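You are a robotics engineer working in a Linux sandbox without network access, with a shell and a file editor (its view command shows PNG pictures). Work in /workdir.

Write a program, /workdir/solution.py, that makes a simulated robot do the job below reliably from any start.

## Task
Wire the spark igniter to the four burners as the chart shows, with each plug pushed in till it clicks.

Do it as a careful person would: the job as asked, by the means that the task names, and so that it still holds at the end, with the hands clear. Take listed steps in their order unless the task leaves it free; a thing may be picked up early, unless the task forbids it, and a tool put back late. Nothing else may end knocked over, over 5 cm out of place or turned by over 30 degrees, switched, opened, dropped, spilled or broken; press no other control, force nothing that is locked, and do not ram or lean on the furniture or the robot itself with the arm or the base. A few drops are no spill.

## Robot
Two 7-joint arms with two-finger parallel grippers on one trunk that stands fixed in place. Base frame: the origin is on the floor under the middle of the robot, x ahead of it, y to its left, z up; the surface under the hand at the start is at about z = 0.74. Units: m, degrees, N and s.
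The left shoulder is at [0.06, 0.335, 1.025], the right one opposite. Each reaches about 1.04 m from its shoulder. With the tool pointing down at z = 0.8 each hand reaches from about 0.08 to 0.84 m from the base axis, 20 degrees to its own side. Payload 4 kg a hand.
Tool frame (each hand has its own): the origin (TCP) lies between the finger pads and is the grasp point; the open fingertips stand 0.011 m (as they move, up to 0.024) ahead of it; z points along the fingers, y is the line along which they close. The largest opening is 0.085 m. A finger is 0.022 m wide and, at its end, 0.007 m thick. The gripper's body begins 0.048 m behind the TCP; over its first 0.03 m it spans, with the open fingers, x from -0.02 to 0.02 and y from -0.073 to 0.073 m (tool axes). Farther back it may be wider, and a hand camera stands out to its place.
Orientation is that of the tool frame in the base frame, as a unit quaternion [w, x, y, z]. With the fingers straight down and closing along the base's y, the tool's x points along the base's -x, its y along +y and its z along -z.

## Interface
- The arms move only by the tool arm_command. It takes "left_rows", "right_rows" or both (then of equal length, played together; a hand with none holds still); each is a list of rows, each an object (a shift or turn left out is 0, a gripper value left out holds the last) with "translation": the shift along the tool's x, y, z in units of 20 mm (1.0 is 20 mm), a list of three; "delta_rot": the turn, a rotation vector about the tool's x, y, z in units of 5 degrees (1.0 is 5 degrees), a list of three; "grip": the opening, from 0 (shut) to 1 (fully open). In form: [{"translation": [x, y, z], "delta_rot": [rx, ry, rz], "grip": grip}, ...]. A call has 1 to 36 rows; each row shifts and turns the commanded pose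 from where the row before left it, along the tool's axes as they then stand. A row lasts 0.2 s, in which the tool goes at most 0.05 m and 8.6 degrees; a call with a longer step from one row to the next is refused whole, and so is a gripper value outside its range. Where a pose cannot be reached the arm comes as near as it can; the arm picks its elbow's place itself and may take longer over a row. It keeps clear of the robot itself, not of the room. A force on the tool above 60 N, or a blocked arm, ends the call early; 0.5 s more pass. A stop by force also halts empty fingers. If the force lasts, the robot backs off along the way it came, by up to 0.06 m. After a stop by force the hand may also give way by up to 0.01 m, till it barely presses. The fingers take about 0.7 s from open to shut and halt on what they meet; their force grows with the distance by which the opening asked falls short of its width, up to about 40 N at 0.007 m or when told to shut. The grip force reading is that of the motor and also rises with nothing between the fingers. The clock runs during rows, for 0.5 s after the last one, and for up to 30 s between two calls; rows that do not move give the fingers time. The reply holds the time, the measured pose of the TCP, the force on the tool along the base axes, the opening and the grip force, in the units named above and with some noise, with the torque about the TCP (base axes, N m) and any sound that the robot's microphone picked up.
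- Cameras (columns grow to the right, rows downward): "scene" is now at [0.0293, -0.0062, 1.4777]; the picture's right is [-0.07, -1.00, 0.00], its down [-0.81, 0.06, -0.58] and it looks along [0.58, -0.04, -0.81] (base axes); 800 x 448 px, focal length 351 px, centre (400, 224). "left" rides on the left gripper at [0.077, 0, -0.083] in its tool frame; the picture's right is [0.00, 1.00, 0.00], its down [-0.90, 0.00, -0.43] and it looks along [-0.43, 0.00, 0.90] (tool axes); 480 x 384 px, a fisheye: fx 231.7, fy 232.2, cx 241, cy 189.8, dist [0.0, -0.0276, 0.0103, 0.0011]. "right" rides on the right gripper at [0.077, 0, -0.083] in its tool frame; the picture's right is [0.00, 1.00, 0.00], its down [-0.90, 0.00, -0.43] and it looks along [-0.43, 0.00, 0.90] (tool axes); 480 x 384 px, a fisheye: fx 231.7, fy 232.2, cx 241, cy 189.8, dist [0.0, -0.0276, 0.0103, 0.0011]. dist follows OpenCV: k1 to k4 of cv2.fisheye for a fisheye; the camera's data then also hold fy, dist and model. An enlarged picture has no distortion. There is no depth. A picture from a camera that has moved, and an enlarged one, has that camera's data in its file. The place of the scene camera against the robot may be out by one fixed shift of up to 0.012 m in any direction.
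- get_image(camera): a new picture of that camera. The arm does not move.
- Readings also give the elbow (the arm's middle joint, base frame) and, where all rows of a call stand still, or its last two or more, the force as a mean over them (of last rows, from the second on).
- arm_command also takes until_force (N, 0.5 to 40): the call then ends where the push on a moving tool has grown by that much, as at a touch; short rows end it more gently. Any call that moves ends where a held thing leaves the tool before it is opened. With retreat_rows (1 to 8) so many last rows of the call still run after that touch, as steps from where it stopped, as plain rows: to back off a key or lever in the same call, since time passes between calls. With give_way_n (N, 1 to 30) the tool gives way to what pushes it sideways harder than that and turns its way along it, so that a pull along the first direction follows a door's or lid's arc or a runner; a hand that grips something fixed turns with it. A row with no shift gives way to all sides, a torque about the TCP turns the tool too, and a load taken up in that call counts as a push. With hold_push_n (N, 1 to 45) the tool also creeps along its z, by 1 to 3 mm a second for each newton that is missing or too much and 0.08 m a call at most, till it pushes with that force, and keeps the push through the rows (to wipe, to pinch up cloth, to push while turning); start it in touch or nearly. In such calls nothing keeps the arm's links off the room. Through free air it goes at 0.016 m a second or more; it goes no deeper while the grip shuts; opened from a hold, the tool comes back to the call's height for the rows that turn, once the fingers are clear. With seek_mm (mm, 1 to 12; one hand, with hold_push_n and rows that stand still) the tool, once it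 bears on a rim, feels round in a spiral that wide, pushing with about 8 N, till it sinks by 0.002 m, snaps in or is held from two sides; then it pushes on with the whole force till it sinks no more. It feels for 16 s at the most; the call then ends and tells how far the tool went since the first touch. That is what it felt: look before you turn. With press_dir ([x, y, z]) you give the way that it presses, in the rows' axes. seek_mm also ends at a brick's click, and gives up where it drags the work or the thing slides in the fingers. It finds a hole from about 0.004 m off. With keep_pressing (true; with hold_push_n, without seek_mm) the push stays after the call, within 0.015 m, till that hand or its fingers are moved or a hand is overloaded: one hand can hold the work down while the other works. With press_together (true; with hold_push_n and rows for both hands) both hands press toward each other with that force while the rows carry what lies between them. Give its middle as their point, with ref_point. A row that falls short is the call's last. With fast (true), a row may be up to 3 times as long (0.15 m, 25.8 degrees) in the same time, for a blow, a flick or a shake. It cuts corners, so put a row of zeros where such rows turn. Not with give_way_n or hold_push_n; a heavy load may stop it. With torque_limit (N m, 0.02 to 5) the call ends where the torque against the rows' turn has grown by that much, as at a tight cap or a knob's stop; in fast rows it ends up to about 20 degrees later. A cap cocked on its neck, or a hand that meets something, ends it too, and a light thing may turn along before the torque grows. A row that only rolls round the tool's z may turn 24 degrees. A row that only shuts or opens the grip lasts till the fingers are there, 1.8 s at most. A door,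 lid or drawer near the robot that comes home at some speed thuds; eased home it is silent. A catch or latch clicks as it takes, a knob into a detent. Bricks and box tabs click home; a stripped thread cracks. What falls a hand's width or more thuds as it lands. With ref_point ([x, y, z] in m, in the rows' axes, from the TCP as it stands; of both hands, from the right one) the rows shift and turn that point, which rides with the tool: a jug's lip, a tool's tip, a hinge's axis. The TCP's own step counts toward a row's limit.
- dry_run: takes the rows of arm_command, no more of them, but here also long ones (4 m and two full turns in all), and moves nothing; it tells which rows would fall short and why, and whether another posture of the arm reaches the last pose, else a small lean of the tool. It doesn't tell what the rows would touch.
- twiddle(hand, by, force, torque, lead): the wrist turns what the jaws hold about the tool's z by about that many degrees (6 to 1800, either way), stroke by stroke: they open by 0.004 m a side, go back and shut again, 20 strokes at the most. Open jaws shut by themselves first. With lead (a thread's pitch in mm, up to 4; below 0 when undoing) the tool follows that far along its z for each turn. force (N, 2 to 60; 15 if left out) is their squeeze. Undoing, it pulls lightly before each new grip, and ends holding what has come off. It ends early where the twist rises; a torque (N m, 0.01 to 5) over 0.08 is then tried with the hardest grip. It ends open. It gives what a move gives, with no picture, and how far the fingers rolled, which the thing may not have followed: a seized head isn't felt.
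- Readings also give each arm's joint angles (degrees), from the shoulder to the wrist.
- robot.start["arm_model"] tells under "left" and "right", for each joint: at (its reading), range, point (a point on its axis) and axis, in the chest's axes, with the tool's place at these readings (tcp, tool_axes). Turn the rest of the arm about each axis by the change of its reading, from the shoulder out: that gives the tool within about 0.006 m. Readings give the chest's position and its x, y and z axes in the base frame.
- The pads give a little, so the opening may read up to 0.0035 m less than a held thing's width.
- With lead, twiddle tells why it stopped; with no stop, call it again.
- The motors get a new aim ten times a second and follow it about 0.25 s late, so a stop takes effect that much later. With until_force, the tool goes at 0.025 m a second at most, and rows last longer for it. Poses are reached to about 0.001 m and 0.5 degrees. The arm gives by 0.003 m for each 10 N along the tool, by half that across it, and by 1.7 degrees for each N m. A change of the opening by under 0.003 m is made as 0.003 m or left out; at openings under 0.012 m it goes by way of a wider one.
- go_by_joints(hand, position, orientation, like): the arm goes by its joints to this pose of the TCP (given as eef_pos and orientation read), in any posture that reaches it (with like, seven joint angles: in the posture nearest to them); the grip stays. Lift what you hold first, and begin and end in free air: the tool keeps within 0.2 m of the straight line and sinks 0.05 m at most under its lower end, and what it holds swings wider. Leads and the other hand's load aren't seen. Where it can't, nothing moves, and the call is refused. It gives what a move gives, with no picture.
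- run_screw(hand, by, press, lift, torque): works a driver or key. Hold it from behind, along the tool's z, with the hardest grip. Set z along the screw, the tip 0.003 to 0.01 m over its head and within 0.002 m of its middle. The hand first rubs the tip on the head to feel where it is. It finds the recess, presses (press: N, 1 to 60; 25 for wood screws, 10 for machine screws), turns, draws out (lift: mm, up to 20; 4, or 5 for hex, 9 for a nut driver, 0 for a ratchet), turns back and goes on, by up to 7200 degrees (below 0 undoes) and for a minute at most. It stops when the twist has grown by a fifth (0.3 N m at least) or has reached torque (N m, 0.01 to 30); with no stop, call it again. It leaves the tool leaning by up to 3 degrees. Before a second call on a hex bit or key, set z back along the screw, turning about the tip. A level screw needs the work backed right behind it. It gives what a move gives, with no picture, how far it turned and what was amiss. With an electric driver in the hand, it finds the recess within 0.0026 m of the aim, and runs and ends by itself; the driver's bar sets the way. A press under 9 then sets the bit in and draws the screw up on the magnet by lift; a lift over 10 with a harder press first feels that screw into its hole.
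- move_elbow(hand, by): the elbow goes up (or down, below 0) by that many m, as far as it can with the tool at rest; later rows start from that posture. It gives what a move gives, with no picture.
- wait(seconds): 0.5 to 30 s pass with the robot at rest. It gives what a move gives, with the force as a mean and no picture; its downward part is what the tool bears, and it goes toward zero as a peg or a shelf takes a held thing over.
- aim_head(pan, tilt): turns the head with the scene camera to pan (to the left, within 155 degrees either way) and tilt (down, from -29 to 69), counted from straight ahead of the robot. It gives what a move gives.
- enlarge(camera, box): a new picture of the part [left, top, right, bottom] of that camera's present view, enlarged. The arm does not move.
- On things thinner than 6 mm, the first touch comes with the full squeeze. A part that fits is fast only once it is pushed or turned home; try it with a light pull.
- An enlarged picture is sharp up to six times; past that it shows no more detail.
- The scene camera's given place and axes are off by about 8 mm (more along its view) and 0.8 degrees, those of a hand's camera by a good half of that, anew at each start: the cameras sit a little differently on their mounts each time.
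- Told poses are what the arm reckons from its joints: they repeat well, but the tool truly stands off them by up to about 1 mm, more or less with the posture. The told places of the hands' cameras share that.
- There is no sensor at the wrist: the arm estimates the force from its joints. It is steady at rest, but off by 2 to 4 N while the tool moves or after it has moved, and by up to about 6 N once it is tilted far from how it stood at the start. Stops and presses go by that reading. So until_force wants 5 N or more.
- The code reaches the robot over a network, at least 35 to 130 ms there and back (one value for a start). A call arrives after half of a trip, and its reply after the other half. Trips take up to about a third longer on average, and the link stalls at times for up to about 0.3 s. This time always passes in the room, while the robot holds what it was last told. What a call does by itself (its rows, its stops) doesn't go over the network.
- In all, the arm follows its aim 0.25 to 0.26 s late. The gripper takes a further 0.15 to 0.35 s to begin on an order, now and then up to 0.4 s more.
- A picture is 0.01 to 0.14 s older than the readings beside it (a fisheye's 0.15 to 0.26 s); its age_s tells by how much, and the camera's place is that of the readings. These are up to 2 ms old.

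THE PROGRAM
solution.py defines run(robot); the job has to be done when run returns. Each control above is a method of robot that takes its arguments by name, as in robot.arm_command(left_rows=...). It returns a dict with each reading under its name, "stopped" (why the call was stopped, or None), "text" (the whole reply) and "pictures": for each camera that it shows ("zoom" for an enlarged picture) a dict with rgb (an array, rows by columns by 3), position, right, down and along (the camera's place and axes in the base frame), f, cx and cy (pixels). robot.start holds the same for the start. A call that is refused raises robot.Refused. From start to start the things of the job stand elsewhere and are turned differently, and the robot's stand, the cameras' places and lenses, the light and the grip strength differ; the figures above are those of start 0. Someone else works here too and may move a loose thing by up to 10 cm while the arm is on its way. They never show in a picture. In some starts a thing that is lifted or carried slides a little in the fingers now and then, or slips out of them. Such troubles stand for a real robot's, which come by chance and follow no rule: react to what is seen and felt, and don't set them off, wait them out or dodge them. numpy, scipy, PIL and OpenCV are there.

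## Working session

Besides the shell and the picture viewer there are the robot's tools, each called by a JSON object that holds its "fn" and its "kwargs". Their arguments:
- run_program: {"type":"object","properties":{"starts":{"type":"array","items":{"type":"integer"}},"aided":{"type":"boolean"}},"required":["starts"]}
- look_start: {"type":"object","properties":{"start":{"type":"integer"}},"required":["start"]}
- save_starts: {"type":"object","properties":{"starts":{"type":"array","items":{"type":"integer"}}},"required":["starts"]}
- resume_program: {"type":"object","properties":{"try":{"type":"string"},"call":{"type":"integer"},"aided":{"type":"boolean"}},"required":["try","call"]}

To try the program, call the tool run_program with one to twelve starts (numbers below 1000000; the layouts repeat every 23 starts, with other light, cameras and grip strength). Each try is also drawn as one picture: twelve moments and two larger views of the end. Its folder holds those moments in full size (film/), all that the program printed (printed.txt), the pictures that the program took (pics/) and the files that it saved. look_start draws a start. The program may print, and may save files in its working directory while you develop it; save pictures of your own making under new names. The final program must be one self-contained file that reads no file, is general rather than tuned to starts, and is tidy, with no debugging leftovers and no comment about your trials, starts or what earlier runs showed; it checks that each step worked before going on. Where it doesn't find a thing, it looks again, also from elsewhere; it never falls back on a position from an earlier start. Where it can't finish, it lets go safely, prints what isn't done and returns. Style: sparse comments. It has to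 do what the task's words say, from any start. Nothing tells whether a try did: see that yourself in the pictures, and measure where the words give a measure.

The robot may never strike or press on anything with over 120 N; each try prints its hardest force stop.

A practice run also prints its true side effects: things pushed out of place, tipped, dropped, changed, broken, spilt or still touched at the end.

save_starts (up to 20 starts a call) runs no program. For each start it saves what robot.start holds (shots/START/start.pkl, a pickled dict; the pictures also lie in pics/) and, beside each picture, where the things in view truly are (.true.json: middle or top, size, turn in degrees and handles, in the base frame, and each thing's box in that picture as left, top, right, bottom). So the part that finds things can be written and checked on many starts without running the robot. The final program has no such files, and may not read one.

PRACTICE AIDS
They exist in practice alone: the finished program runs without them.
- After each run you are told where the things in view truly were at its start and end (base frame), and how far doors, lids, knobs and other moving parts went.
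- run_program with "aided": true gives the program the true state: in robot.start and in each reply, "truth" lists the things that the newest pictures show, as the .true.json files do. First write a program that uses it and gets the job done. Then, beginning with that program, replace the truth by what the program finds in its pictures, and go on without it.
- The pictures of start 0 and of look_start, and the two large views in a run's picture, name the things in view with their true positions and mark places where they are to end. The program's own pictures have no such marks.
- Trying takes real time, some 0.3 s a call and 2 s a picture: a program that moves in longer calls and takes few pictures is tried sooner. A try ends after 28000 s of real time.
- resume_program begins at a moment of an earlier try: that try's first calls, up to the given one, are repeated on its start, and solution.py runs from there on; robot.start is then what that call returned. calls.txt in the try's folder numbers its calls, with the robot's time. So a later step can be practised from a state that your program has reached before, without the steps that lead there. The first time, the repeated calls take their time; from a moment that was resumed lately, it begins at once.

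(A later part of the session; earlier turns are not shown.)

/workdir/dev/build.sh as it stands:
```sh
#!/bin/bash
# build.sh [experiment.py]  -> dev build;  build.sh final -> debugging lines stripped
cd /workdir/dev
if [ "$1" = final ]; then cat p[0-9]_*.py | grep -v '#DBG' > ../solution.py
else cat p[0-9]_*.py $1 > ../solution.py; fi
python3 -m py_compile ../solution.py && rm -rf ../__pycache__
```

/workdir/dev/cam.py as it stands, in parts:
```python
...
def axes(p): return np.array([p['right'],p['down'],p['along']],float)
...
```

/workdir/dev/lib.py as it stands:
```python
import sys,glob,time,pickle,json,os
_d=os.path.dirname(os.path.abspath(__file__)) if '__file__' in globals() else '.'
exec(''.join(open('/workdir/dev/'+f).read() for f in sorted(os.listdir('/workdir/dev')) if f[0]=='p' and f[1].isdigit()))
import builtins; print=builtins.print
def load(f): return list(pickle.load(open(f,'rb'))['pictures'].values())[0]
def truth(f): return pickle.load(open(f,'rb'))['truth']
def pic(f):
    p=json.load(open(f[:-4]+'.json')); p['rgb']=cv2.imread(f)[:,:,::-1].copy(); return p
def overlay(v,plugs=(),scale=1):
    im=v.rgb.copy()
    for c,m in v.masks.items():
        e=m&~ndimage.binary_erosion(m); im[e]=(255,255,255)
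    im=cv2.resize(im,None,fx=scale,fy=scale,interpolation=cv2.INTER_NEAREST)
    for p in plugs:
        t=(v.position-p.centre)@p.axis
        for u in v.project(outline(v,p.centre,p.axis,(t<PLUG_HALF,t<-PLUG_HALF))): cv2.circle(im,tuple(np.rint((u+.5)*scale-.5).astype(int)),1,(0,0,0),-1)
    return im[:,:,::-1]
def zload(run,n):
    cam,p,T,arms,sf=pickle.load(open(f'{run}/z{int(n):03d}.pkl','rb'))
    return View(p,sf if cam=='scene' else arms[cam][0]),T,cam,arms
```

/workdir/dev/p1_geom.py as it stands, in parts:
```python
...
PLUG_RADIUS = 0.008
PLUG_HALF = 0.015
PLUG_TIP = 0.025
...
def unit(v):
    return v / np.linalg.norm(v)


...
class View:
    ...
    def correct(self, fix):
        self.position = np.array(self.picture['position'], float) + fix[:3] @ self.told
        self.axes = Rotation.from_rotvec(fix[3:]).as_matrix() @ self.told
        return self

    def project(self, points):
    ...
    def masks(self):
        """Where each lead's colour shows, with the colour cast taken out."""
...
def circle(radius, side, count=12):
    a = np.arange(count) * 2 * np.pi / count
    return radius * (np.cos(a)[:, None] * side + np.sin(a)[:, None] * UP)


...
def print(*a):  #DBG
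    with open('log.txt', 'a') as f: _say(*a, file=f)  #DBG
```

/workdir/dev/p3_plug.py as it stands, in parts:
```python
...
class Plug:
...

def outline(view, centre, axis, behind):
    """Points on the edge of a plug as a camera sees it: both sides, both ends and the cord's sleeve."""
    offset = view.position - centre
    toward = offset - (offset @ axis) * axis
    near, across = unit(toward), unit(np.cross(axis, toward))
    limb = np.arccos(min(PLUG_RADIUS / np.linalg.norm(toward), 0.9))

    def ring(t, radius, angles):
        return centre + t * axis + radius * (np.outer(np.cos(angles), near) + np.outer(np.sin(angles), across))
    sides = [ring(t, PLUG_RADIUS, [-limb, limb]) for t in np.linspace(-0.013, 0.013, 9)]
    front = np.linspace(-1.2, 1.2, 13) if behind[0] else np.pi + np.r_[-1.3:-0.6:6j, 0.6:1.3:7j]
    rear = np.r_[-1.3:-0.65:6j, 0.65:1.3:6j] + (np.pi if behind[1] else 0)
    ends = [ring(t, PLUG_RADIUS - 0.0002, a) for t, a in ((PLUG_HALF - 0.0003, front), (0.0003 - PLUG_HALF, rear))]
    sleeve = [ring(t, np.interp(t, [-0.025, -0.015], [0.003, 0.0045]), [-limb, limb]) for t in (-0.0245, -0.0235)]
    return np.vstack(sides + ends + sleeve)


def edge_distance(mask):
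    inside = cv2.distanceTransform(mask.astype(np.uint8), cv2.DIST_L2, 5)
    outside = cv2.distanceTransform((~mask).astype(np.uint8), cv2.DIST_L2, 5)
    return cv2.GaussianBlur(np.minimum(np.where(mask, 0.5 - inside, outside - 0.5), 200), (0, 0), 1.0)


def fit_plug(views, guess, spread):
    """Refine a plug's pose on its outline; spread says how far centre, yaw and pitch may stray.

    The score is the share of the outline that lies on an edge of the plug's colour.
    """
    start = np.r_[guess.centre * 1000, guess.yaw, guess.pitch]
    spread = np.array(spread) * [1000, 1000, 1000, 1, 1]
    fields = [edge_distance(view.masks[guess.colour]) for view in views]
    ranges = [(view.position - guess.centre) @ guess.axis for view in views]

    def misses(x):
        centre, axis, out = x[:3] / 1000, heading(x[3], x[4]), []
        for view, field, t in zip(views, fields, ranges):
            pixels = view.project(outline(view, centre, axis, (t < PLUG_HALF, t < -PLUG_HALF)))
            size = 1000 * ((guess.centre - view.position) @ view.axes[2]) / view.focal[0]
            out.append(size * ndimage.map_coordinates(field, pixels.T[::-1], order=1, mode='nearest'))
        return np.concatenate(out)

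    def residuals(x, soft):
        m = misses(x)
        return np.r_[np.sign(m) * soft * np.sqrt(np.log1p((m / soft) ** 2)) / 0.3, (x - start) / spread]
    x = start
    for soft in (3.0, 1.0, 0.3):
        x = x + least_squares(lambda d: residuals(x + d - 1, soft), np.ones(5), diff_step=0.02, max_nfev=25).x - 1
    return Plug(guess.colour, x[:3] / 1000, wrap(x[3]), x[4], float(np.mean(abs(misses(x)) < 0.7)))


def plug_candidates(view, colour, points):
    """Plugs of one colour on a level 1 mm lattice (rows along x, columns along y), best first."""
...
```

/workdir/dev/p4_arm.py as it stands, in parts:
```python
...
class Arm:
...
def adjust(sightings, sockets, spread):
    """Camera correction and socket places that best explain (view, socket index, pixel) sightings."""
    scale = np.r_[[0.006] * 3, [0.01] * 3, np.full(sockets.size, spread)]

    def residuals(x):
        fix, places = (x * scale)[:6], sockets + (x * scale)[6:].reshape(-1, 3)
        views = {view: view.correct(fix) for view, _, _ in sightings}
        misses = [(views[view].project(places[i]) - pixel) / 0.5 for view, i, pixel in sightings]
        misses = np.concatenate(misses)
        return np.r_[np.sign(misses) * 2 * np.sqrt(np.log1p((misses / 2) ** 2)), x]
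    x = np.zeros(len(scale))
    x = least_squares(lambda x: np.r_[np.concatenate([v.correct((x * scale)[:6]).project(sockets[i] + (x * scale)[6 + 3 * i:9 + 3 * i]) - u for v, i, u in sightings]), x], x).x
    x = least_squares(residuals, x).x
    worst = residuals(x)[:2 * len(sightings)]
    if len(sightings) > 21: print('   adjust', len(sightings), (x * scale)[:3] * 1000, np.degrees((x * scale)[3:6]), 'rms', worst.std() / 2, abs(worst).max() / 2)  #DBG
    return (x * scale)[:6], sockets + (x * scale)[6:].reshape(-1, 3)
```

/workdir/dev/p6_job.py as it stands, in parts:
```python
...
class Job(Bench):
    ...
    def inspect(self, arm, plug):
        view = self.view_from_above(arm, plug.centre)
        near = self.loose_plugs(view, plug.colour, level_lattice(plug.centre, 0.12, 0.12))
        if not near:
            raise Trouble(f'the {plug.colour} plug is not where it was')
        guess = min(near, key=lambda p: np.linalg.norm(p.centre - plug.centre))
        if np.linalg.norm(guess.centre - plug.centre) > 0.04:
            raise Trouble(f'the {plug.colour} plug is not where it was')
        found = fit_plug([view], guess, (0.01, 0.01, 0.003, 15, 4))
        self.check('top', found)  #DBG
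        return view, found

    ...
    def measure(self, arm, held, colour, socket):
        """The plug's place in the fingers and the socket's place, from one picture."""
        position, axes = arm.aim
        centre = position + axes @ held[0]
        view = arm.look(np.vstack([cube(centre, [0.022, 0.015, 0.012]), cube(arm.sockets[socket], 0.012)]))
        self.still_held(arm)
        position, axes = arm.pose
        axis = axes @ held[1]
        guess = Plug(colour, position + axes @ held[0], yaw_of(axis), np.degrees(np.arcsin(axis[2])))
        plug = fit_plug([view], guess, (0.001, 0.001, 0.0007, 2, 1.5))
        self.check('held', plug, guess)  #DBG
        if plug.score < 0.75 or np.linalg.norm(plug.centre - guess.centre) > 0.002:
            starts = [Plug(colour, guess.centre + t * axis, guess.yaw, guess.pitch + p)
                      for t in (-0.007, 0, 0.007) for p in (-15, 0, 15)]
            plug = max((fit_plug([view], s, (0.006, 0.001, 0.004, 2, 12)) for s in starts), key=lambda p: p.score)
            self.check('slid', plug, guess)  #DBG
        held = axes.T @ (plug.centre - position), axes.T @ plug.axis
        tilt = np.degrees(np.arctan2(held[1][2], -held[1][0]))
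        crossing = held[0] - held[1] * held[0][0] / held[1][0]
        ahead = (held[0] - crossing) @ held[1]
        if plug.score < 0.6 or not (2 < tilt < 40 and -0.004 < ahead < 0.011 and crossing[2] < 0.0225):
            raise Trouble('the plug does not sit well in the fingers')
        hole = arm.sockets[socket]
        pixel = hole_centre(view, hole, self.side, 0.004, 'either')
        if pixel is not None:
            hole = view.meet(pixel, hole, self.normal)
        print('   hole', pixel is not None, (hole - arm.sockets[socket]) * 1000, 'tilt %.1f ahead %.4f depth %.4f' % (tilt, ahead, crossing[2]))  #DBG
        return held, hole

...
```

View /workdir/v/a.png

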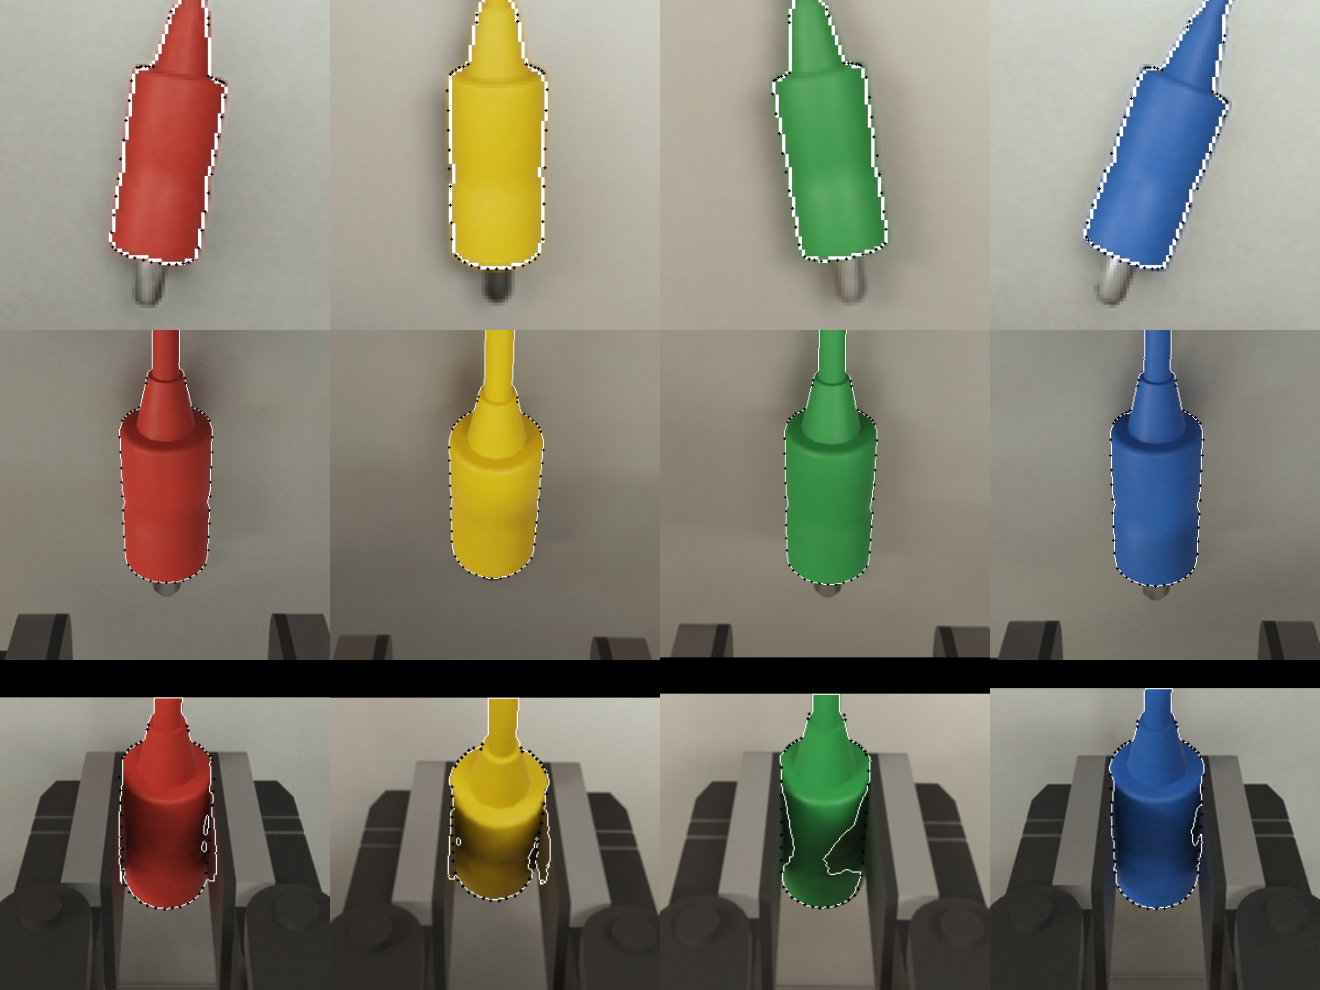

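```bash
cd /workdir; ls runs; head -60 runs/010_start1/log.txt; ls runs/010_start1 | head -30
```

```text
002_start1
004_start1
005_start1
006_start1
007_start1
008_start0
008_start1
008_start10
008_start11
008_start2
008_start3
008_start4
008_start5
008_start6
008_start7
008_start8
008_start9
009_start8
010_start1
   adjust 22 [-0.1144  5.5337 -0.1139] [-0.3908  0.3113 -0.0742] rms 0.0963135430602289 0.2370842032651071
   adjust 26 [-0.0582  5.5028 -0.0707] [-0.3867  0.2841 -0.0595] rms 0.09853339803487458 0.2566417644590516
   counts [6 5 4 3 3 5 0 0]
   adjust 25 [-2.4874  2.2401  1.5841] [ 0.1626 -0.0937  0.3827] rms 0.11273662836414189 0.2214282693185867
   counts [3 4 5 6 0 0 4 3]
sockets -0.12535013283223861 0.7400020055424895 
 [[ 0.6498  0.0191  0.7842  0.6483  0.0185  0.7861]
 [ 0.6499 -0.027   0.7841  0.6482 -0.0274  0.7862]
 [ 0.65   -0.073   0.784   0.6481 -0.0733  0.7861]
 [ 0.6499 -0.1191  0.7841  0.6482 -0.1192  0.7859]
 [ 0.6495  0.2548  0.7843  0.6495  0.2548  0.7843]
 [ 0.6497  0.135   0.7843  0.6497  0.135   0.7843]
 [ 0.6484 -0.2351  0.7856  0.6484 -0.2351  0.7856]
 [ 0.6484 -0.3551  0.7855  0.6484 -0.3551  0.7855]] {'red': (0, 5), 'yellow': (1, 6), 'blue': (2, 4), 'green': (3, 7)}
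step 62.0 right green [ 0.6173 -0.396   0.748 ] 12 -> 7
   top [ 0.6159 -0.3961  0.7381] yaw 14.1 pitch -6.2 score 0.96 ERR [ 0.9  0.9 -9.9] yaw 0 tilt 90 pic 49
   near [ 0.6151 -0.3962  0.7479] yaw 14.5 pitch -1.3 score 0.80 ERR [ 0.1  0.8 -0.1] yaw 1 tilt 90 pic 53
   gripped 0.0159 0.027497994457510444 [ 2.1 -1.4  0.8]
   held [ 0.5937 -0.355   0.7844] yaw -0.3 pitch -31.8 score 0.68 from guess [ 0.2 -0.  -0.5] 0.4 ERR [-0.3  0.  -0.6] yaw 1 tilt 59 pic 60
   slid [ 0.5955 -0.3549  0.7792] yaw -0.5 pitch -26.3 score 0.74 from guess [ 2.   0.1 -5.8] 5.9 ERR [ 1.5  0.1 -5.8] yaw 0 tilt 59 pic 60
trying again: the plug does not sit well in the fingers
   stop right 87.4 [ 0.5723 -0.3549  0.7748] [ 1.3 -0.3  1.8] stopped in row 2 (right hand): the force on the tool changed by as much as was asked; the 
step 34.5 left blue [0.6068 0.3116 0.748 ] -30 -> 4
   top [0.6073 0.3112 0.7408] yaw -30.8 pitch -5.3 score 1.00 ERR [ 1.3  0.2 -7.2] yaw 0 tilt 90 pic 69
   near [0.6068 0.3116 0.7481] yaw -31.2 pitch -1.9 score 0.84 ERR [0.8 0.6 0.1] yaw -0 tilt 90 pic 73
   gripped 0.0159 0.026497994457510443 [-0.2  0.3 -0.7]
   held [0.5933 0.2553 0.7832] yaw -0.8 pitch -33.0 score 0.89 from guess [ 0.1  0.8 -0.4] 0.5 ERR [ 0.3  0.3 -0.8] yaw 0 tilt 59 pic 80
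trying again: the plug does not sit well in the fingers
   stop left 117.1 [0.5752 0.2548 0.7746] [-0.2  0.4  1.5] stopped in row 1 (left hand): the force on the tool changed by as much as was asked; the c
step 123.6 left red [0.5699 0.0964 0.748 ] -24 -> 5
   top [0.5697 0.0967 0.7433] yaw -24.6 pitch -4.6 score 0.98 ERR [ 0.7 -0.3 -4.7] yaw 0 tilt 90 pic 89
   near [0.5693 0.0969 0.7472] yaw -24.8 pitch -1.2 score 0.99 ERR [ 0.3 -0.1 -0.8] yaw 0 tilt 90 pic 93
   gripped 0.0159 0.028597994457510434 [-0.4  1.1  0.1]
   held [0.594  0.135  0.7849] yaw -0.8 pitch -31.9 score 0.87 from guess [0.1 0.6 0. ] 0.4 ERR [ 0.  -0.  -1.1] yaw 0 tilt 59 pic 100
trying again: the plug does not sit well in the fingers
   stop left 149.4 [0.5749 0.1347 0.7759] [ 0.6 -0.7  0.4] stopped in row 2 (left hand): the force on the tool changed by as much as was asked; the c
step 93.1 right yellow [ 0.5465 -0.2103  0.748 ] 18 -> 6
   top [ 0.5453 -0.2107  0.7494] yaw 19.9 pitch -4.3 score 0.96 ERR [-0.7  0.3  1.4] yaw -0 tilt 90 pic 109
   near [ 0.5452 -0.2106  0.7491] yaw 20.0 pitch -2.1 score 0.98 ERR [-0.8  0.4  1.1] yaw -0 tilt 90 pic 113
   gripped 0.0159 0.026197994457510476 [0.7 0.2 3.3]
   held [ 0.5934 -0.2359  0.7833] yaw -1.0 pitch -32.0 score 0.91 from guess [-0.5 -0.4 -0.1] 1.7 ERR [-0.6  0.1  1.3] yaw -1 tilt 59 pic 120
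trying again: the plug does not sit well in the fingers
   stop right 180.7 [ 0.5731 -0.2356  0.7741] [ 0.5 -1.4  1.8] stopped in row 1 (right hand): the force on the tool changed by as much as was asked; the 
step 155.6 left blue [0.5738 0.2566 0.748 ] -24 -> 4
   top [0.5742 0.2564 0.7417] yaw -24.3 pitch -5.5 score 1.00 ERR [ 1.2  0.4 -6.3] yaw 1 tilt 90 pic 129
   near [0.5736 0.2567 0.7477] yaw -24.6 pitch -1.3 score 0.96 ERR [ 0.6  0.7 -0.3] yaw 0 tilt 90 pic 134
   gripped 0.0159 0.02679799445751052 [-0.7  1.6  0.4]
   held [0.5931 0.2557 0.7831] yaw -0.0 pitch -32.1 score 0.91 from guess [ 0.2  0.8 -0.5] 0.2 ERR [ 0.1  0.7 -0.9] yaw -1 tilt 59 pic 141
trying again: the plug does not sit well in the fingers
   stop left 211.7 [0.5744 0.2548 0.7749] [-0.5  0.1  0.3] stopped in row 2 (left hand): the force on the tool changed by as much as was asked; the c
step 186.5 right green [ 0.5721 -0.3562  0.748 ] 10 -> 7
   top [ 0.5701 -0.3564  0.7385] yaw 11.9 pitch -6.3 score 1.00 ERR [ 1.1  0.6 -9.5] yaw -0 tilt 90 pic 150
   near [ 0.5694 -0.3562  0.7481] yaw 12.1 pitch -1.8 score 0.80 ERR [0.4 0.8 0.1] yaw 0 tilt 90 pic 154
   gripped 0.0159 0.026197994457510476 [ 0.5 -1.9  1.8]
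   held [ 0.5919 -0.3544  0.784 ] yaw -0.1 pitch -32.6 score 0.66 from guess [-0.8 -0.  -0.5] 0.7 ERR [-0.1  0.6 -1. ] yaw -1 tilt 59 pic 161
   slid [ 0.5892 -0.3543  0.7735] yaw -1.2 pitch -58.2 score 0.79 from guess [ -3.5   0.1 -11. ] -24.9 ERR [ -2.8   0.7 -11.5] yaw -2 tilt 59 pic 161
trying again: the plug does not sit well in the fingers
   stop right 241.7 [ 0.5731 -0.3547  0.7741] [ 0.1 -1.2  2.7] stopped in row 2 (right hand): the force on the tool changed by as much as was asked; the 
step 217.6 left red [0.5704 0.1356 0.748 ] -12 -> 5
   top [0.5722 0.1356 0.7425] yaw -11.2 pitch -5.8 score 1.00 ERR [ 1.2  0.6 -5.5] yaw -0 tilt 90 pic 170
calls.txt
film
film.png
log.txt
pics
printed.txt
solution.py
z005.pkl
z006.pkl
z007.pkl
z010.pkl
z013.pkl
z016.pkl
z019.pkl
z022.pkl
z025.pkl
z029.pkl
z032.pkl
z035.pkl
z038.pkl
z041.pkl
z044.pkl
z046.pkl
z049.pkl
z053.pkl
z060.pkl
z066.pkl
z069.pkl
z073.pkl
z080.pkl
```

```bash
cd /workdir/dev; python3 - <<'E'
s=open('p3_plug.py').read()
s=s.replace('''def outline(view, centre, axis, behind):
    """Points on the edge of a plug as a camera sees it: both sides, both ends and the cord's sleeve."""''','''def outline(view, centre, axis, behind, held=False):
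    """Points on the edge of a plug as a camera sees it, leaving out its sides where fingers shade them."""''')
s=s.replace('''    sides = [ring(t, PLUG_RADIUS, [-limb, limb]) for t in np.linspace(-0.013, 0.013, 9)]
    front = np.linspace(-1.2, 1.2, 13) if behind[0] else np.pi + np.r_[-1.3:-0.6:6j, 0.6:1.3:7j]
''','''    stations = np.linspace(-0.014, -0.012, 3) if held else np.linspace(-0.013, 0.013, 9)
    sides = [ring(t, PLUG_RADIUS, [-limb, limb]) for t in stations]
    front = np.linspace(-1, 1, 13) * (0.8 if held else 1.2) if behind[0] else np.pi + np.r_[-1.3:-0.6:6j, 0.6:1.3:7j]
''')
s=s.replace('def fit_plug(views, guess, spread):','def fit_plug(views, guess, spread, held=False):')
s=s.replace('(t < PLUG_HALF, t < -PLUG_HALF)))','(t < PLUG_HALF, t < -PLUG_HALF), held))')
open('p3_plug.py','w').write(s)
E
cat > t4.py <<'E'
from lib import *
import collections
R=collections.defaultdict(list)
for run in sys.argv[1:]:
  for l in open(run+'/log.txt'):
    w=l.split()
    if w and w[0]=='step': col=w[3]
    if w and w[0]=='held' and 'ERR' in l:
        if len(R[col])>=5: continue
        v,T,cam,_=zload(run,w[-1]); c=np.array([float(x) for x in l[l.index('[')+1:l.index(']')].split()])
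        t=min([t for t in T if t['name']==col+' plug'],key=lambda t:np.linalg.norm(c-t['centre']))
        g=Plug(col,t['centre'],t['yaw']+90,t['tilt']-90)
        p=fit_plug([v],g,(0.01,0.01,0.01,10,10),True); ray=unit(g.centre-v.position)
        q=fit_plug([v],g,(0.001,0.001,0.0007,2,1.5),True)
        tip=lambda p:p.centre+PLUG_TIP*p.axis
        R[col].append([(p.centre-g.centre)@ray*1000,p.pitch-g.pitch,p.score,q.score,*((tip(p)-tip(g))*1000),*((tip(q)-tip(g))*1000)])
for k in sorted(R): print(k);print(np.round(R[k],1))
E
python3 t4.py ../runs/010_start1
```

```text
blue
[[ 7.9  6.4  1.   1.   3.6  0.4 -5.1 -0.   0.5 -1.2]
 [ 7.1  6.1  1.   1.   3.2  0.5 -4.5 -0.1  0.5 -0.9]
 [ 7.9  6.9  1.   0.9  3.7  1.2 -4.9 -0.1  1.  -1.1]
 [ 4.2  2.8  1.   1.   1.6  0.1 -3.  -0.3  0.1 -1. ]
 [ 3.8  2.6  1.   1.   2.  -0.2 -2.5  0.5 -0.1 -0.7]]
green
[[ 1.5  1.8  1.   1.   0.4  0.1 -0.9 -0.3  0.1 -0.1]
 [ 6.1  5.4  1.   1.   2.7  0.1 -3.9 -0.3  0.1 -0.7]
 [ 2.   1.2  1.   1.   0.2 -0.7 -1.7 -0.6 -0.7 -0.6]
 [ 7.8  7.3  1.   0.9  3.5 -0.4 -4.8 -0.4 -0.4 -0.7]
 [ 0.2 -0.2  1.   1.  -0.   0.3 -0.3 -0.1  0.3 -0.2]]
red
[[ 6.3  5.6  1.   1.   2.7  0.1 -4.  -0.3  0.1 -0.8]
 [ 7.8  6.9  1.   1.   3.6  0.2 -4.8 -0.1  0.3 -1. ]
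 [ 1.6  0.1  1.   1.   0.5 -0.9 -1.5 -0.1 -0.8 -0.8]
 [ 7.9  6.3  1.   1.   3.3 -0.2 -5.2 -0.4 -0.1 -1.3]
 [ 3.9  3.5  1.   1.   1.9 -1.1 -2.4  0.1 -1.  -0.5]]
yellow
[[ 3.3  3.7  1.   1.   1.6 -0.  -1.8  0.  -0.  -0.1]
 [ 3.2  2.9  1.   1.   1.6 -1.4 -2.  -0.1 -1.3 -0.3]
 [ 4.3  3.7  1.   1.   2.1  1.2 -3.1  0.6  0.9 -0.2]
 [ 3.   2.4  1.   0.9  1.2  1.  -2.3  0.1  0.8 -0.2]
 [ 4.3  4.   1.   0.9  2.6  1.7 -3.   1.   1.3 -0.1]]
```

```bash
cd /workdir/dev; cat > t5.py <<'E'
from lib import *
run='../runs/010_start1'
ims=[]
for n,col in((80,'blue'),(100,'red'),(120,'yellow'),(161,'green')):
    v,T,cam,_=zload(run,n)
    t=max([t for t in T if t['name']==col+' plug'],key=lambda t:t['centre'][2])
    g=Plug(col,t['centre'],t['yaw']+90,t['tilt']-90)
    p=fit_plug([v],g,(0.001,0.001,0.0007,2,1.5),True)
    print(v.rgb.shape,v.focal,np.linalg.norm(p.centre-v.position))
    k=4
    u=v.project(p.centre); 
    im=cv2.resize(v.rgb,None,fx=k,fy=k,interpolation=cv2.INTER_CUBIC)
    for q in v.project(outline(v,p.centre,p.axis,(True,True),True)): cv2.circle(im,tuple(np.rint((q+.5)*k-.5).astype(int)),2,(255,255,255),-1)
    im=cv2.copyMakeBorder(im,500,500,500,500,0); x,y=(u*k+500).astype(int)
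    ims.append(im[y-420:y+330,x-190:x+190,::-1])
cv2.imwrite('../v/a.png',np.hstack(ims))
E
python3 t5.py
```

```text
(480, 480, 3) [623.4 623.4] 0.12997601809964268
(480, 480, 3) [643.4 643.4] 0.13107564124044688
(480, 480, 3) [601.6 601.6] 0.12977030964416686
(480, 480, 3) [622.5 622.5] 0.12945341419926065
```

View /workdir/v/a.png

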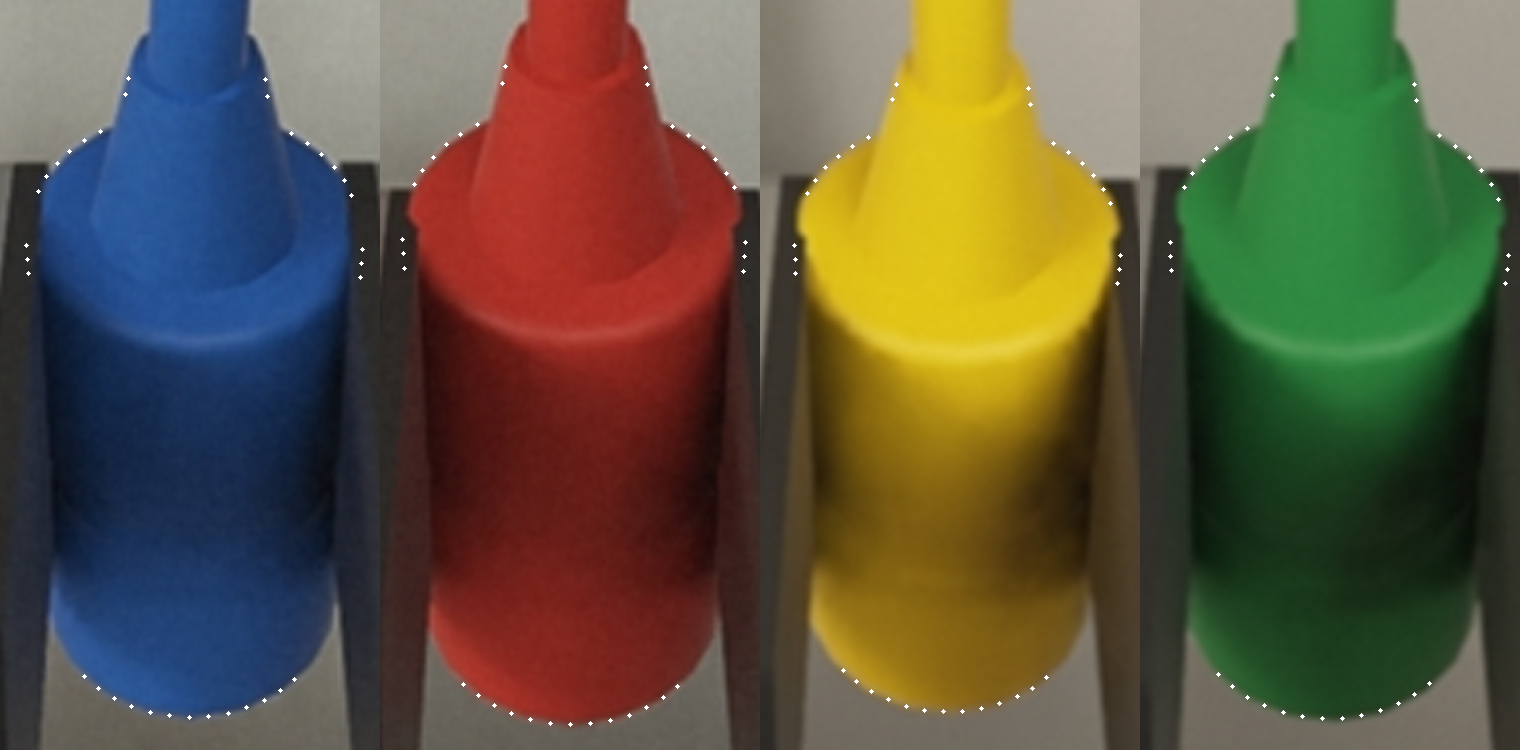

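```bash
cd /workdir/dev; python3 - <<'E'
s=open('p3_plug.py').read()
s=s.replace('''    stations = np.linspace(-0.014, -0.012, 3) if held else np.linspace(-0.013, 0.013, 9)
    sides = [ring(t, PLUG_RADIUS, [-limb, limb]) for t in stations]
''','''    sides = [] if held else [ring(t, PLUG_RADIUS, [-limb, limb]) for t in np.linspace(-0.013, 0.013, 9)]
''')
s=s.replace("rear = np.r_[-1.3:-0.65:6j, 0.65:1.3:6j] + (np.pi if behind[1] else 0)","rear = np.outer((-1, 1), np.linspace(0.68, 1.15 if held else 1.3, 6)).ravel() + (np.pi if behind[1] else 0)")
s=s.replace("leaving out its sides where fingers shade them","without its sides where fingers hide them")
open('p3_plug.py','w').write(s)
E
python3 t4.py ../runs/010_start1
```

```text
blue
[[ 5.3  3.2  1.   1.   2.3  0.5 -3.9 -0.2  0.5 -1. ]
 [ 3.2  1.7  1.   1.   1.2  0.5 -2.5 -0.3  0.5 -0.7]
 [ 4.   2.3  1.   1.   1.6  1.2 -3.  -0.3  1.  -0.9]
 [ 4.7  3.3  1.   1.   1.8  0.1 -3.3 -0.5  0.1 -0.9]
 [ 2.8  1.4  1.   1.   1.5 -0.2 -2.   0.2 -0.1 -0.6]]
green
[[ 3.4  3.7  1.   1.   1.4  0.1 -2.  -0.4  0.1 -0.1]
 [ 4.3  3.2  1.   1.   1.7  0.1 -3.  -0.5  0.1 -0.6]
 [ 4.7  3.9  1.   1.   1.7 -0.8 -3.2 -0.8 -0.7 -0.6]
 [ 4.9  3.8  1.   1.   2.  -0.4 -3.4 -0.5 -0.4 -0.6]
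 [ 2.9  2.5  1.   1.   1.4  0.4 -1.8 -0.1  0.3 -0.2]]
red
[[ 2.3  1.   1.   1.   0.6  0.1 -1.9 -0.4  0.2 -0.7]
 [ 3.7  2.   1.   1.   1.4  0.2 -2.8 -0.3  0.3 -0.8]
 [ 2.2  0.7  1.   1.   0.8 -0.9 -1.8 -0.2 -0.8 -0.7]
 [ 2.4  0.   1.   1.   0.5 -0.2 -2.4 -0.5 -0.1 -1.1]
 [ 3.   2.4  1.   1.   1.4 -1.1 -2.  -0.1 -1.  -0.4]]
yellow
[[ 3.5  3.7  1.   1.   1.7 -0.1 -2.  -0.1 -0.  -0. ]
 [ 4.2  3.9  1.   1.   2.1 -1.4 -2.6 -0.2 -1.4 -0.2]
 [ 8.1  6.2  1.   0.9  3.6  1.2 -6.   0.4  0.9 -0.1]
 [ 8.   5.8  1.   0.9  3.2  1.  -6.2  0.   0.7 -0.2]
 [ 8.6  6.8  1.   0.9  4.3  1.7 -6.4  0.8  1.3  0.1]]
```

```bash
cd /workdir/dev; cat > t6.py <<'E'
from lib import *
import collections
R=collections.defaultdict(list)
for run in sys.argv[1:]:
  for l in open(run+'/log.txt'):
    w=l.split()
    if w and w[0]=='step': col=w[3]
    if w and w[0] in('top','near','held') and 'ERR' in l:
        if len(R[w[0],col])>=6: continue
        v,T,cam,_=zload(run,w[-1]); c=np.array([float(x) for x in l[l.index('[')+1:l.index(']')].split()])
        t=min([t for t in T if t['name']==col+' plug'],key=lambda t:np.linalg.norm(c-t['centre']))
        g=Plug(col,t['centre'],t['yaw']+90,t['tilt']-90); held=w[0]=='held'
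        p=fit_plug([v],g,(0.002,0.002,0.00002,3,0.02),held)
        tt=(v.position-p.centre)@p.axis
        px=v.project(outline(v,p.centre,p.axis,(tt<PLUG_HALF,tt<-PLUG_HALF),held))
        m=1000*((p.centre-v.position)@v.axes[2])/v.focal[0]*ndimage.map_coordinates(edge_distance(v.masks[col]),px.T[::-1],order=1)
        if held: m=np.r_[np.zeros(18),m]
        s=m[:18].reshape(9,2).mean(1); f=m[18:31]; r=m[31:43].reshape(2,6).mean(0); sl=m[43:].reshape(2,2).mean(1)
        R[w[0],col].append(np.r_[s,(f+f[::-1])[:7]/2,r,sl,v.focal[0]/1000/np.linalg.norm(p.centre-v.position)])
np.set_printoptions(precision=2,linewidth=220,suppress=True)
for k in sorted(R): a=np.median(R[k],0); print('%-18s'%(k,),a[:9],a[9:16],a[16:22],a[22:])
E
python3 t6.py ../runs/010_start1
```

```text
('held', 'blue')   [0. 0. 0. 0. 0. 0. 0. 0. 0.] [0.17 0.14 0.16 0.17 0.18 0.18 0.13] [0.23 0.24 0.2  0.23 0.22 0.18] [ 0.   -0.06  4.91]
('held', 'green')  [0. 0. 0. 0. 0. 0. 0. 0. 0.] [0.09 0.1  0.09 0.09 0.1  0.1  0.1 ] [0.17 0.14 0.15 0.14 0.12 0.08] [-0.07 -0.14  4.82]
('held', 'red')    [0. 0. 0. 0. 0. 0. 0. 0. 0.] [0.14 0.12 0.15 0.14 0.16 0.15 0.16] [0.19 0.21 0.2  0.15 0.21 0.18] [-0.   -0.06  4.9 ]
('held', 'yellow') [0. 0. 0. 0. 0. 0. 0. 0. 0.] [-0.01 -0.04 -0.01 -0.   -0.   -0.01 -0.05] [ 0.03  0.07  0.07  0.05 -0.02 -0.12] [-0.62 -1.13  4.56]
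('near', 'blue')   [0.03 0.07 0.04 0.05 0.19 0.04 0.06 0.06 0.06] [0.11 0.13 0.17 0.14 0.16 0.12 0.07] [0.18 0.16 0.15 0.19 0.15 0.12] [-0.07 -0.1   5.63]
('near', 'green')  [-0.04 -0.01 -0.02  0.05  0.18 -0.01 -0.04 -0.05 -0.01] [ 0.    0.    0.04  0.    0.02 -0.   -0.03] [ 0.04  0.02  0.02  0.04  0.01 -0.01] [-0.13 -0.18  6.23]
('near', 'red')    [0.05 0.04 0.01 0.02 0.17 0.02 0.03 0.02 0.06] [0.09 0.12 0.15 0.12 0.13 0.1  0.05] [0.12 0.13 0.12 0.18 0.16 0.11] [-0.06 -0.12  6.21]
('near', 'yellow') [-0.04 -0.04 -0.07 -0.08  0.05 -0.07 -0.06 -0.05 -0.05] [-0.04 -0.03  0.04  0.02  0.05  0.03 -0.04] [ 0.03  0.05  0.03  0.05  0.04 -0.01] [-0.16 -0.21  6.27]
('top', 'blue')    [0.25 0.2  0.21 0.23 0.51 0.26 0.21 0.2  0.24] [ 0.41  0.27  0.12  0.   -0.03 -0.08 -0.07] [-0.58 -0.23 -0.    0.17  0.31  0.47] [0.25 0.06 1.68]
('top', 'green')   [0.17 0.15 0.15 0.14 0.38 0.16 0.07 0.12 0.16] [ 0.39  0.2   0.07 -0.08 -0.07 -0.07 -0.18] [-0.74 -0.36 -0.1   0.1   0.27  0.43] [ 0.1  -0.03  1.67]
('top', 'red')     [0.12 0.09 0.13 0.15 0.35 0.13 0.06 0.06 0.11] [ 0.34  0.2   0.05 -0.06 -0.12 -0.11 -0.01] [-0.68 -0.32 -0.1   0.05  0.2   0.34] [0.22 0.01 1.68]
('top', 'yellow')  [-0.01 -0.12  0.03 -0.01  0.22 -0.09 -0.1  -0.03 -0.04] [ 0.23  0.15  0.07 -0.04 -0.07 -0.22 -0.26] [-0.65 -0.28 -0.05  0.06  0.16  0.22] [-0.04 -0.17  1.7 ]
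```

```bash
cd /workdir/dev; python3 - <<'E'
s=open('p3_plug.py').read()
s=s.replace("ends = [ring(t, PLUG_RADIUS - 0.0002, a) for t, a in ((PLUG_HALF - 0.0003, front), (0.0003 - PLUG_HALF, rear))]","ends = [ring(t, PLUG_RADIUS - 0.0003, a) for t, a in ((PLUG_HALF - 0.0004, front), (0.0004 - PLUG_HALF, rear))]")
open('p3_plug.py','w').write(s)
s=open('p6_job.py').read()
s=s.replace("found = fit_plug([view], guess, (0.01, 0.01, 0.003, 15, 4))","found = fit_plug([view], guess, (0.01, 0.01, 0.0007, 15, 0.7))")
s=s.replace("plug = fit_plug([view], guess, (0.001, 0.001, 0.0007, 2, 1.5))","plug = fit_plug([view], guess, (0.001, 0.001, 0.0007, 2, 1.5), held=True)")
s=s.replace("plug = max((fit_plug([view], s, (0.006, 0.001, 0.004, 2, 12)) for s in starts), key=lambda p: p.score)","plug = max((fit_plug([view], s, (0.004, 0.001, 0.002, 2, 6), held=True) for s in starts), key=lambda p: p.score)")
s=s.replace("for t in (-0.007, 0, 0.007) for p in (-15, 0, 15)]","for t in (0, -0.007, 0.007) for p in (0, -15, 15)]")
open('p6_job.py','w').write(s)
s=open('p4_arm.py').read()
a=s.index("    def residuals(x):\n        fix, places"); b=s.index("    worst = residuals")
s=s[:a]+'''    def residuals(x, soft):
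        fix, places = (x * scale)[:6], sockets + (x * scale)[6:].reshape(-1, 3)
        for view in {view for view, _, _ in sightings}:
            view.correct(fix)
        misses = np.concatenate([(view.project(places[i]) - pixel) / 0.5 for view, i, pixel in sightings])
        return np.r_[np.sign(misses) * soft * np.sqrt(np.log1p((misses / soft) ** 2)), x]
    x = np.zeros(len(scale))
    for soft in (100.0, 2.0):
        x = least_squares(residuals, x, args=(soft,)).x
'''+s[b:].replace("    worst = residuals(x)[:2 * len(sightings)]","    worst = residuals(x, 2.0)[:2 * len(sightings)]  #DBG")
open('p4_arm.py','w').write(s)
E
python3 t4.py ../runs/010_start1 | head -8; ./build.sh
```

```text
blue
[[ 3.2  2.2  1.   1.   1.4  0.5 -2.3 -0.1  0.5 -0.5]
 [ 1.2  0.8  1.   1.   0.4  0.5 -0.9 -0.2  0.5 -0.2]
 [ 1.7  1.1  1.   1.   0.7  1.1 -1.3 -0.1  1.  -0.3]
 [ 2.9  2.6  1.   1.   1.1  0.1 -1.9 -0.4  0.1 -0.3]
 [ 1.5  1.3  1.   1.   1.1 -0.2 -0.8  0.3 -0.2 -0.1]]
green
[[ 1.   2.4  1.   1.   0.3  0.1 -0.2 -0.3  0.1  0.4]
```

{"fn": "run_program", "kwargs": {"starts": [1], "aided": true}}

```text
start 1: the program ran to its end; ended at 375 s after 278 calls; force stops 0; side effects: none; picture: runs/011_start1/film.png
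truly, at the start (base frame, m): red ignition lead middle [0.424, 0.087, 0.743]; red plug middle [0.51, -0.03, 0.748], turned -115.0 degrees; red plug middle [0.569, 0.097, 0.748], turned -115.0 degrees; yellow ignition lead middle [0.403, -0.188, 0.743]; yellow plug middle [0.499, -0.079, 0.748], turned -70.0 degrees; yellow plug middle [0.546, -0.211, 0.748], turned -70.0 degrees; blue ignition lead middle [0.461, 0.318, 0.743]; blue plug middle [0.534, 0.192, 0.748], turned -121.0 degrees; blue plug middle [0.606, 0.311, 0.748], turned -121.0 degrees; green ignition lead middle [0.474, -0.36, 0.743]; green plug middle [0.58, -0.261, 0.748], turned -76.0 degrees; green plug middle [0.615, -0.397, 0.748], turned -76.0 degrees
truly, at the end (base frame, m): red ignition lead middle [0.51, 0.085, 0.76]; red plug middle [0.635, 0.019, 0.785], turned -90.0 degrees; red plug middle [0.635, 0.135, 0.785], turned -90.0 degrees; yellow ignition lead middle [0.514, -0.135, 0.76]; yellow plug middle [0.635, -0.027, 0.785], turned -90.0 degrees; yellow plug middle [0.634, -0.235, 0.784], turned -90.0 degrees; blue ignition lead middle [0.536, 0.092, 0.765]; blue plug middle [0.634, -0.072, 0.785], turned -92.0 degrees; blue plug middle [0.635, 0.255, 0.785], turned -90.0 degrees; green ignition lead middle [0.518, -0.235, 0.761]; green plug middle [0.635, -0.119, 0.785], turned -90.0 degrees; green plug middle [0.635, -0.355, 0.785], turned -91.0 degrees
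seated 8
```

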